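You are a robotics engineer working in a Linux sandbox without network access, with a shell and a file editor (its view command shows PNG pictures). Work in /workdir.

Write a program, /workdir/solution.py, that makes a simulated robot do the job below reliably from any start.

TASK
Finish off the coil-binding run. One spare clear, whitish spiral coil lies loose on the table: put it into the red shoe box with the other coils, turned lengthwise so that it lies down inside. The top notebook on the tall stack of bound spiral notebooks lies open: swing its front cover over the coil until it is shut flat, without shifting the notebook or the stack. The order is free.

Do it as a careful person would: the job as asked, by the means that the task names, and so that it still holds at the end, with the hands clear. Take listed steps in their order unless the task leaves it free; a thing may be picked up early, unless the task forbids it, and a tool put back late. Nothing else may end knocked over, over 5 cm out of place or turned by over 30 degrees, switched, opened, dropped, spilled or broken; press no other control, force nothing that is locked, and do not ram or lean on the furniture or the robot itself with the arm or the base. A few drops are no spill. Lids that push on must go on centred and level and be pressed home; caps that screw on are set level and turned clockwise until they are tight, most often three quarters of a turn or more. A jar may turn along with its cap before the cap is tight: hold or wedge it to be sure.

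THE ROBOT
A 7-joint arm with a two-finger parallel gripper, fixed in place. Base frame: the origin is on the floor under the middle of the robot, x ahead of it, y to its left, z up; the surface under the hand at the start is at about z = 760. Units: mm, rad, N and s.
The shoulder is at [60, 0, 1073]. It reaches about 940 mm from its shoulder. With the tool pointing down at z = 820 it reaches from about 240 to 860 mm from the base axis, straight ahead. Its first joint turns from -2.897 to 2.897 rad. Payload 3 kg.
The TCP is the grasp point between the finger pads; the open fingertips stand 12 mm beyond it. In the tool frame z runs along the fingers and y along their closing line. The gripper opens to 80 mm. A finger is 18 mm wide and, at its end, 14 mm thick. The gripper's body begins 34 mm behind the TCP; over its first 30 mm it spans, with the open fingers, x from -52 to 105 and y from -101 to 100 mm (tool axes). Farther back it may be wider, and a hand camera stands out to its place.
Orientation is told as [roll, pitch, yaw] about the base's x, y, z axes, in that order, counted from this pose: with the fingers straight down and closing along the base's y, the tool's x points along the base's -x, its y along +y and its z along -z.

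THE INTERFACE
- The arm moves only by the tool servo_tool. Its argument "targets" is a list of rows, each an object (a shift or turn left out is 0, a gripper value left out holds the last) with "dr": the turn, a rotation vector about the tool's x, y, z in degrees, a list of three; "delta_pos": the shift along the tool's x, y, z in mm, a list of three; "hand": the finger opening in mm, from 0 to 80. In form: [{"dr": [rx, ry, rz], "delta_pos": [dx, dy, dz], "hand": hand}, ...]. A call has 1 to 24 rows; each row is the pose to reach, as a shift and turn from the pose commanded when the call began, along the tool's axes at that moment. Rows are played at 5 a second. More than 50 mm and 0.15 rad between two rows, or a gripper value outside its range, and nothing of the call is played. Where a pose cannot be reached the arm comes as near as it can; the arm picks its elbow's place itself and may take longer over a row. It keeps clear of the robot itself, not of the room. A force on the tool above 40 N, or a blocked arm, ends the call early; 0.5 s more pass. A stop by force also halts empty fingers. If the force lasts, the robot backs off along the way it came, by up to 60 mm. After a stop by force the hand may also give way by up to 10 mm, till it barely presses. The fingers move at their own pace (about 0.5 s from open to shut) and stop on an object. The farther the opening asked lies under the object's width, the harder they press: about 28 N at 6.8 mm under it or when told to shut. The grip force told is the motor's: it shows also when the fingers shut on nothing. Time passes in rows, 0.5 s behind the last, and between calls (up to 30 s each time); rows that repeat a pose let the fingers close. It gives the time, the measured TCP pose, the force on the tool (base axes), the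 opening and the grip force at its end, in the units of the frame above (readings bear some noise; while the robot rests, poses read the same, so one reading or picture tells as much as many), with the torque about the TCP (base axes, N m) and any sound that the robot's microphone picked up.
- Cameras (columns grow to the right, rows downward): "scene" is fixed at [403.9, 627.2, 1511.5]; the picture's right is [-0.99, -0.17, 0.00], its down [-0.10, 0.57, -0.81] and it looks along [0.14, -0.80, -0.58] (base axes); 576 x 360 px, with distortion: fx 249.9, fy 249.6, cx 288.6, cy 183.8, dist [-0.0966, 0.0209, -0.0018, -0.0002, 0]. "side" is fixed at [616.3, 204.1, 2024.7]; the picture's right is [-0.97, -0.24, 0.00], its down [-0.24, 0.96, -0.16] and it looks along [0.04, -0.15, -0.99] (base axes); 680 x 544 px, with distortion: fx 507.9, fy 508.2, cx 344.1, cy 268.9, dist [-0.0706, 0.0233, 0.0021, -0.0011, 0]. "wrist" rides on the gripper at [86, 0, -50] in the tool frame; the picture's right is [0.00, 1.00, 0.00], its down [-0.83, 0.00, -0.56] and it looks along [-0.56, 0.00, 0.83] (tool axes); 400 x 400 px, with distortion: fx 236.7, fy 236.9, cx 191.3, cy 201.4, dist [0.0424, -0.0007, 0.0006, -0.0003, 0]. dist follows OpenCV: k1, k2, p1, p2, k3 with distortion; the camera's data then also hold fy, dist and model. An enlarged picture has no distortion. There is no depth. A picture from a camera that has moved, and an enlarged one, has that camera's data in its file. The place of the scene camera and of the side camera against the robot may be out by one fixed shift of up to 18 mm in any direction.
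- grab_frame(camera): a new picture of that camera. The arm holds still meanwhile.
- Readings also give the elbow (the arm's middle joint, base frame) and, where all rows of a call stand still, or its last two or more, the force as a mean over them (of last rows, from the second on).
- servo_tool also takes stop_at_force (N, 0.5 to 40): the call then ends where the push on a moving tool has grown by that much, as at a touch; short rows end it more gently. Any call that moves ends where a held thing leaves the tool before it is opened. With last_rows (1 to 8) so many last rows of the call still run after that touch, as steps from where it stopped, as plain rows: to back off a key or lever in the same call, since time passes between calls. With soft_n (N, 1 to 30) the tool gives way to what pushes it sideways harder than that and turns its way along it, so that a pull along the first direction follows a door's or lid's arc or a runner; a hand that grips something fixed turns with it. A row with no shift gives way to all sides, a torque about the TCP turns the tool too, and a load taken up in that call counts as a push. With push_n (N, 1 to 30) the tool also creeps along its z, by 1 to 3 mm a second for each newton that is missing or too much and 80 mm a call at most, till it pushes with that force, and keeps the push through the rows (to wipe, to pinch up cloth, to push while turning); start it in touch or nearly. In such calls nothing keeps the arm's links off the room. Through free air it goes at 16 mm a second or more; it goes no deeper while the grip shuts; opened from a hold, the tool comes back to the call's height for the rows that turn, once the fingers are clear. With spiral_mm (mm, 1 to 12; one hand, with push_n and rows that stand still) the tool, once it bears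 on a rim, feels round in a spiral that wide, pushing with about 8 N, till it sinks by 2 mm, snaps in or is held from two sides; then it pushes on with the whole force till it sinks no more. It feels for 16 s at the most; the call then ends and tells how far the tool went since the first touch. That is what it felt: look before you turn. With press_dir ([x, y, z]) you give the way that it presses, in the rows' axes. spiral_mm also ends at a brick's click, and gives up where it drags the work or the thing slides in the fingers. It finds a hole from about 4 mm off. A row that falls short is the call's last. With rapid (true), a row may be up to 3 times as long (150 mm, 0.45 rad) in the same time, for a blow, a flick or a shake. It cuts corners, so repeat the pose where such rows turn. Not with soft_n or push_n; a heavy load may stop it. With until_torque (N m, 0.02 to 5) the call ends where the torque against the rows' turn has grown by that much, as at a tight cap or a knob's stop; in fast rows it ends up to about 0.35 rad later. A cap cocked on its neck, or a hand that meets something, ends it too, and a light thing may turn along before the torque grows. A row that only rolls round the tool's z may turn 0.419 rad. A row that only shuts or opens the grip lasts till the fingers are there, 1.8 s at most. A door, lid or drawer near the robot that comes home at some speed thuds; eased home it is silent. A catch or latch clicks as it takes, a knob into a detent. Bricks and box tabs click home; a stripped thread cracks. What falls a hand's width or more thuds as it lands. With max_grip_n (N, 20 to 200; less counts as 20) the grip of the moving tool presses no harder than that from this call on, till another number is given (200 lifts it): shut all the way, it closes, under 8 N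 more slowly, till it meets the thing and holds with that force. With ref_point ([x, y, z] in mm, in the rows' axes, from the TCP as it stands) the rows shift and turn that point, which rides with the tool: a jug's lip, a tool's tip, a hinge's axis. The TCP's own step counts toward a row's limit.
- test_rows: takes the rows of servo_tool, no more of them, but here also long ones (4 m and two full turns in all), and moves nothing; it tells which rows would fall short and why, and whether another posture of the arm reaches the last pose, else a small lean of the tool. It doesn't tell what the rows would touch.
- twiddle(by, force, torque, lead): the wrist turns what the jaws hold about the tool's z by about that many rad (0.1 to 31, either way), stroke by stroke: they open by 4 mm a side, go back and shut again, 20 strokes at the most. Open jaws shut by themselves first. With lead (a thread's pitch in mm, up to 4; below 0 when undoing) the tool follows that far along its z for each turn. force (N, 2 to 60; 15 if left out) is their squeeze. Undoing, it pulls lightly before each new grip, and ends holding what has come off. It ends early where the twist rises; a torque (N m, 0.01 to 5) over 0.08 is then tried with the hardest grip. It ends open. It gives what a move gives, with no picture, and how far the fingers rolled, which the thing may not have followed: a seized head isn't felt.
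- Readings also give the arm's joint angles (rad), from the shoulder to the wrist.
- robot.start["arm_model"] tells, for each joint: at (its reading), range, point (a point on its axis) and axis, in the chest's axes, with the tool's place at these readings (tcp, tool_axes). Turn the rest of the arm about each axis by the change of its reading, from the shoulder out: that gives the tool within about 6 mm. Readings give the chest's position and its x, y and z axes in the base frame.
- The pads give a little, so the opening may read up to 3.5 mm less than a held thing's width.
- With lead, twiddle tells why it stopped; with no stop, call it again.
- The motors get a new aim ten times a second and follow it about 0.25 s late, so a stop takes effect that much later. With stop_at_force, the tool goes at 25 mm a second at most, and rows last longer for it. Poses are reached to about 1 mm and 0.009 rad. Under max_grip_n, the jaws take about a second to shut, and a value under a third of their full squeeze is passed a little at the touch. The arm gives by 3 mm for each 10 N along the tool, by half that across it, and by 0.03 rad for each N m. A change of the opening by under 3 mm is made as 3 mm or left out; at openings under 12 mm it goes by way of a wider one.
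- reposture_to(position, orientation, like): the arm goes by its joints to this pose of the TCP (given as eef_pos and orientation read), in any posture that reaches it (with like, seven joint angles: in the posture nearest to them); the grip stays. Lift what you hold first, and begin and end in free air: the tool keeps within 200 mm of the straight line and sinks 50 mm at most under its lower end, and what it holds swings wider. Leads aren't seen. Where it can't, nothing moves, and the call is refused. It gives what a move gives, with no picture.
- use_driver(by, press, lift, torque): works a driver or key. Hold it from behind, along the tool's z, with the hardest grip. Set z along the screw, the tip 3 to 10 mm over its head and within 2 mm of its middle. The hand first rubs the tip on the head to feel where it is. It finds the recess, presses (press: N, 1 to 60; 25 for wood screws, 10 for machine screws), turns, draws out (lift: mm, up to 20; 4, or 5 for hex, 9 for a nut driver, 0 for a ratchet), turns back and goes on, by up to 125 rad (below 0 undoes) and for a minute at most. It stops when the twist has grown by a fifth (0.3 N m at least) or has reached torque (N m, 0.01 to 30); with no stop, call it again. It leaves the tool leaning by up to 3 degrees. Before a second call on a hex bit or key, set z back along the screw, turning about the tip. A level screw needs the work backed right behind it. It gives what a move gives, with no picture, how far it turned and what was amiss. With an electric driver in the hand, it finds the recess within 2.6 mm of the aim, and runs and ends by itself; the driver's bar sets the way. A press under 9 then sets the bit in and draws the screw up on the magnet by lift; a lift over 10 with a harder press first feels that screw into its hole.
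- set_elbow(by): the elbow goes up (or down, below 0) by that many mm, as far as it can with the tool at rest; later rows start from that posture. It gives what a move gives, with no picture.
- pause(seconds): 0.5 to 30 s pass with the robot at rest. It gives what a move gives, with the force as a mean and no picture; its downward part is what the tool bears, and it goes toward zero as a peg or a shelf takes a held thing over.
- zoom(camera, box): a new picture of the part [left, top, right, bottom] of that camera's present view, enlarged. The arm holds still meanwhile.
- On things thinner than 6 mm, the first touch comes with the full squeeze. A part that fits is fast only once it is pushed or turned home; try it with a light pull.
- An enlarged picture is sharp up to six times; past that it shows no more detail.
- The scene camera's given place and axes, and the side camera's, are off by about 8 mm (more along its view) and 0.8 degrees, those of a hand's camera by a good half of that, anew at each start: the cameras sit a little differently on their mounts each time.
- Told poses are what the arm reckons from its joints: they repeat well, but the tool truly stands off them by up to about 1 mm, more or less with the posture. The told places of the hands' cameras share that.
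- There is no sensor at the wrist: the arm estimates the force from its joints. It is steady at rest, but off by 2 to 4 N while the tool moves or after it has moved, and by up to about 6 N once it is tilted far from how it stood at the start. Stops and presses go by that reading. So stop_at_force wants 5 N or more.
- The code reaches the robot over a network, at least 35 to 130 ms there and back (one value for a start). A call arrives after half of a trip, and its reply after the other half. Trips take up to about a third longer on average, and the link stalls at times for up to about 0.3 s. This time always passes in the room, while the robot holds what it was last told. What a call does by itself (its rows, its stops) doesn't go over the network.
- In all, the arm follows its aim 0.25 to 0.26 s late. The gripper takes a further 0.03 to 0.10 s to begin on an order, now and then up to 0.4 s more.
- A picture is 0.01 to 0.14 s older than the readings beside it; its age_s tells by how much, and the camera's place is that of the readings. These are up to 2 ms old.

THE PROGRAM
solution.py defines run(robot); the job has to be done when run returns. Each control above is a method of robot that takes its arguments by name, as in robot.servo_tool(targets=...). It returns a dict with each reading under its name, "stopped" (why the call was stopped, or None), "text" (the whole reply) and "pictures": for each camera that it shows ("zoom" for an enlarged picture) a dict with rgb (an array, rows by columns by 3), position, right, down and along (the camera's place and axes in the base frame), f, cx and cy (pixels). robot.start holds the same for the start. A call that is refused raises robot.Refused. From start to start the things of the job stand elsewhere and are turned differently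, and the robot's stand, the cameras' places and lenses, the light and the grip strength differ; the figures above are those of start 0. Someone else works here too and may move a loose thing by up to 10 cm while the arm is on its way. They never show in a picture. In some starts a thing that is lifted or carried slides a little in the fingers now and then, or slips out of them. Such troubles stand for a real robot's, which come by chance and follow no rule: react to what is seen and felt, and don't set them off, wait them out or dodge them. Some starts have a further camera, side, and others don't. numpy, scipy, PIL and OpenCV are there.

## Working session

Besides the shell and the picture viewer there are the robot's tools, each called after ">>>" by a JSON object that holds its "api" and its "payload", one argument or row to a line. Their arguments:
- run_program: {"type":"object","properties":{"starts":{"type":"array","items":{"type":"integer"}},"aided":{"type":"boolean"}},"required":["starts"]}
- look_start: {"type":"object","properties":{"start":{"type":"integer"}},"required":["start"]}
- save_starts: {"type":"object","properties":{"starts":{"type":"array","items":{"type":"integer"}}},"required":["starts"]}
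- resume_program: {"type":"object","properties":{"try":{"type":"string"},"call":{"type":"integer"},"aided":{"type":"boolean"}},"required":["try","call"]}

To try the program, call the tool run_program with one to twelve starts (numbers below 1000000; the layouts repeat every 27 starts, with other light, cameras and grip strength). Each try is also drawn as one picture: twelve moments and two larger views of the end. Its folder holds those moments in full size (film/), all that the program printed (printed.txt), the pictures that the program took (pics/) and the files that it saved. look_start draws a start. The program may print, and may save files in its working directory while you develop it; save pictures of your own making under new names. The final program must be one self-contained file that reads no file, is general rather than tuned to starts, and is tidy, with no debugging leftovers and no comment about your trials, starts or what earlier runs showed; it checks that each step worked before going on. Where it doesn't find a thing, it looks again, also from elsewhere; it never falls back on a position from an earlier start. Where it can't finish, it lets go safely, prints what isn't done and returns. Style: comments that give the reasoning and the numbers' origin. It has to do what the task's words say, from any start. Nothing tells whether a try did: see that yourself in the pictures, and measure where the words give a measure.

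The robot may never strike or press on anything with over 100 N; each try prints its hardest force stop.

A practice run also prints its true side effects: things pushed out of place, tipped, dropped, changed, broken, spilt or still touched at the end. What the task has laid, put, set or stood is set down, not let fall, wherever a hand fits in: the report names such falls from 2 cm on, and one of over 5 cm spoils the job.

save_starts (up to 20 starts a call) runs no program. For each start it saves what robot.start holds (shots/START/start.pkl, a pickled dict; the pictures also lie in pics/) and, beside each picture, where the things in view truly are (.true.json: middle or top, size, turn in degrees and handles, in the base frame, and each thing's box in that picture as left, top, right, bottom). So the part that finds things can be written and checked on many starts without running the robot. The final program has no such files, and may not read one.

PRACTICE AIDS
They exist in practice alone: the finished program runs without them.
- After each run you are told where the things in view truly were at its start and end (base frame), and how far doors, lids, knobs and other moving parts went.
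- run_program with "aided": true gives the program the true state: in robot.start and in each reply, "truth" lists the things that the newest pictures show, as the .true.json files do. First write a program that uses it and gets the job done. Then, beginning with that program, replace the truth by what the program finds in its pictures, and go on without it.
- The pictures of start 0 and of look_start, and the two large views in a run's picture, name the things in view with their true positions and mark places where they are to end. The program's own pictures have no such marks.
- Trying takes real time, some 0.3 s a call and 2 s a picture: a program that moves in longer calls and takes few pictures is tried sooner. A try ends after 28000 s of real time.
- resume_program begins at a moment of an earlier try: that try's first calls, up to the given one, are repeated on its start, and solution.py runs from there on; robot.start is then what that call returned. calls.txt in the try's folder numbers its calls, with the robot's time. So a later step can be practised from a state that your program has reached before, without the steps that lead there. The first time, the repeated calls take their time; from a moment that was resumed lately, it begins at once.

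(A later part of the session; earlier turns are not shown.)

View /workdir/runs/026_start2020/film.png

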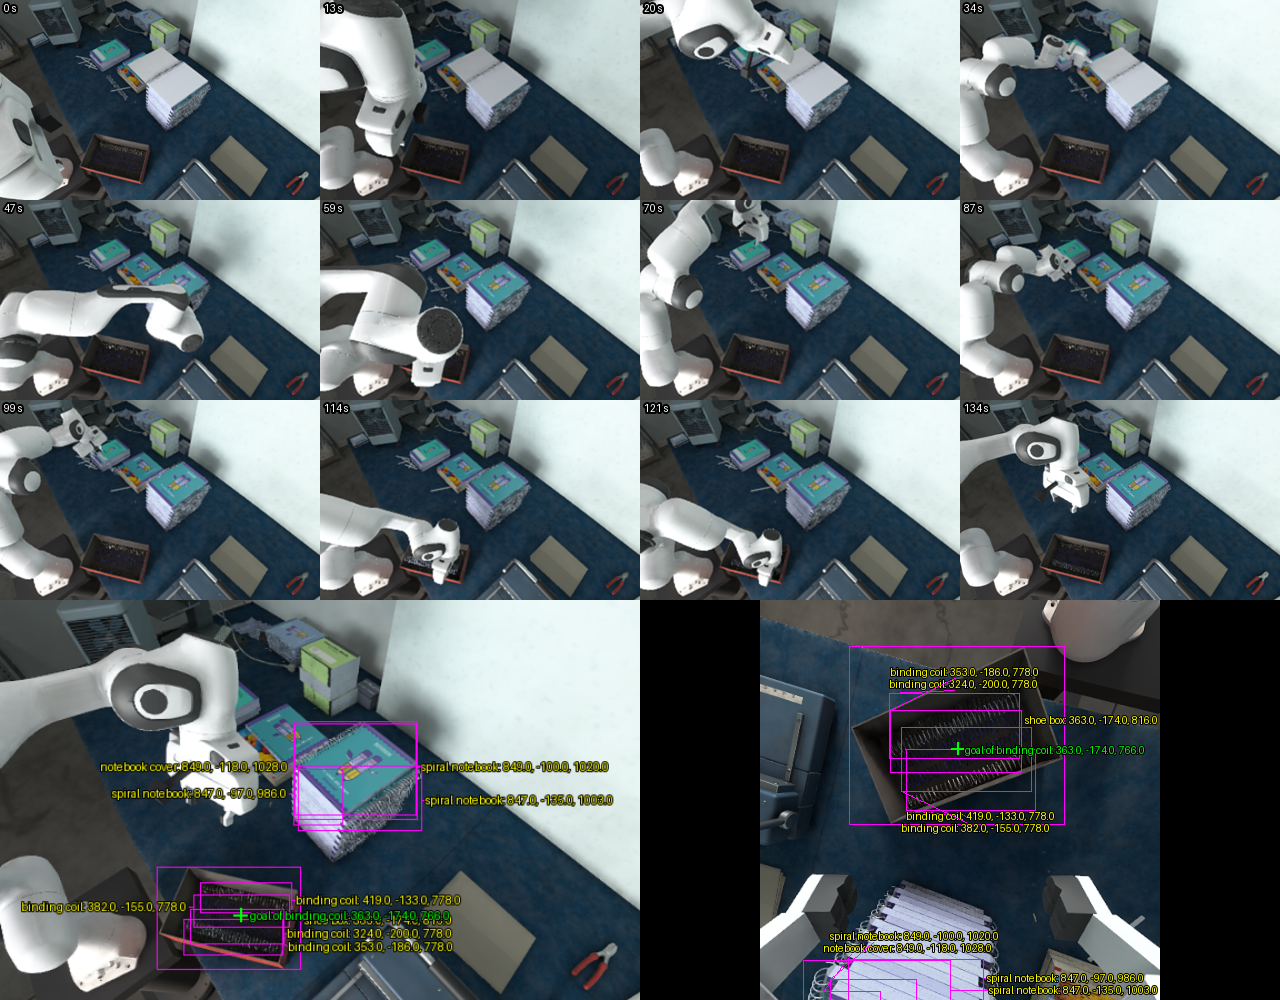

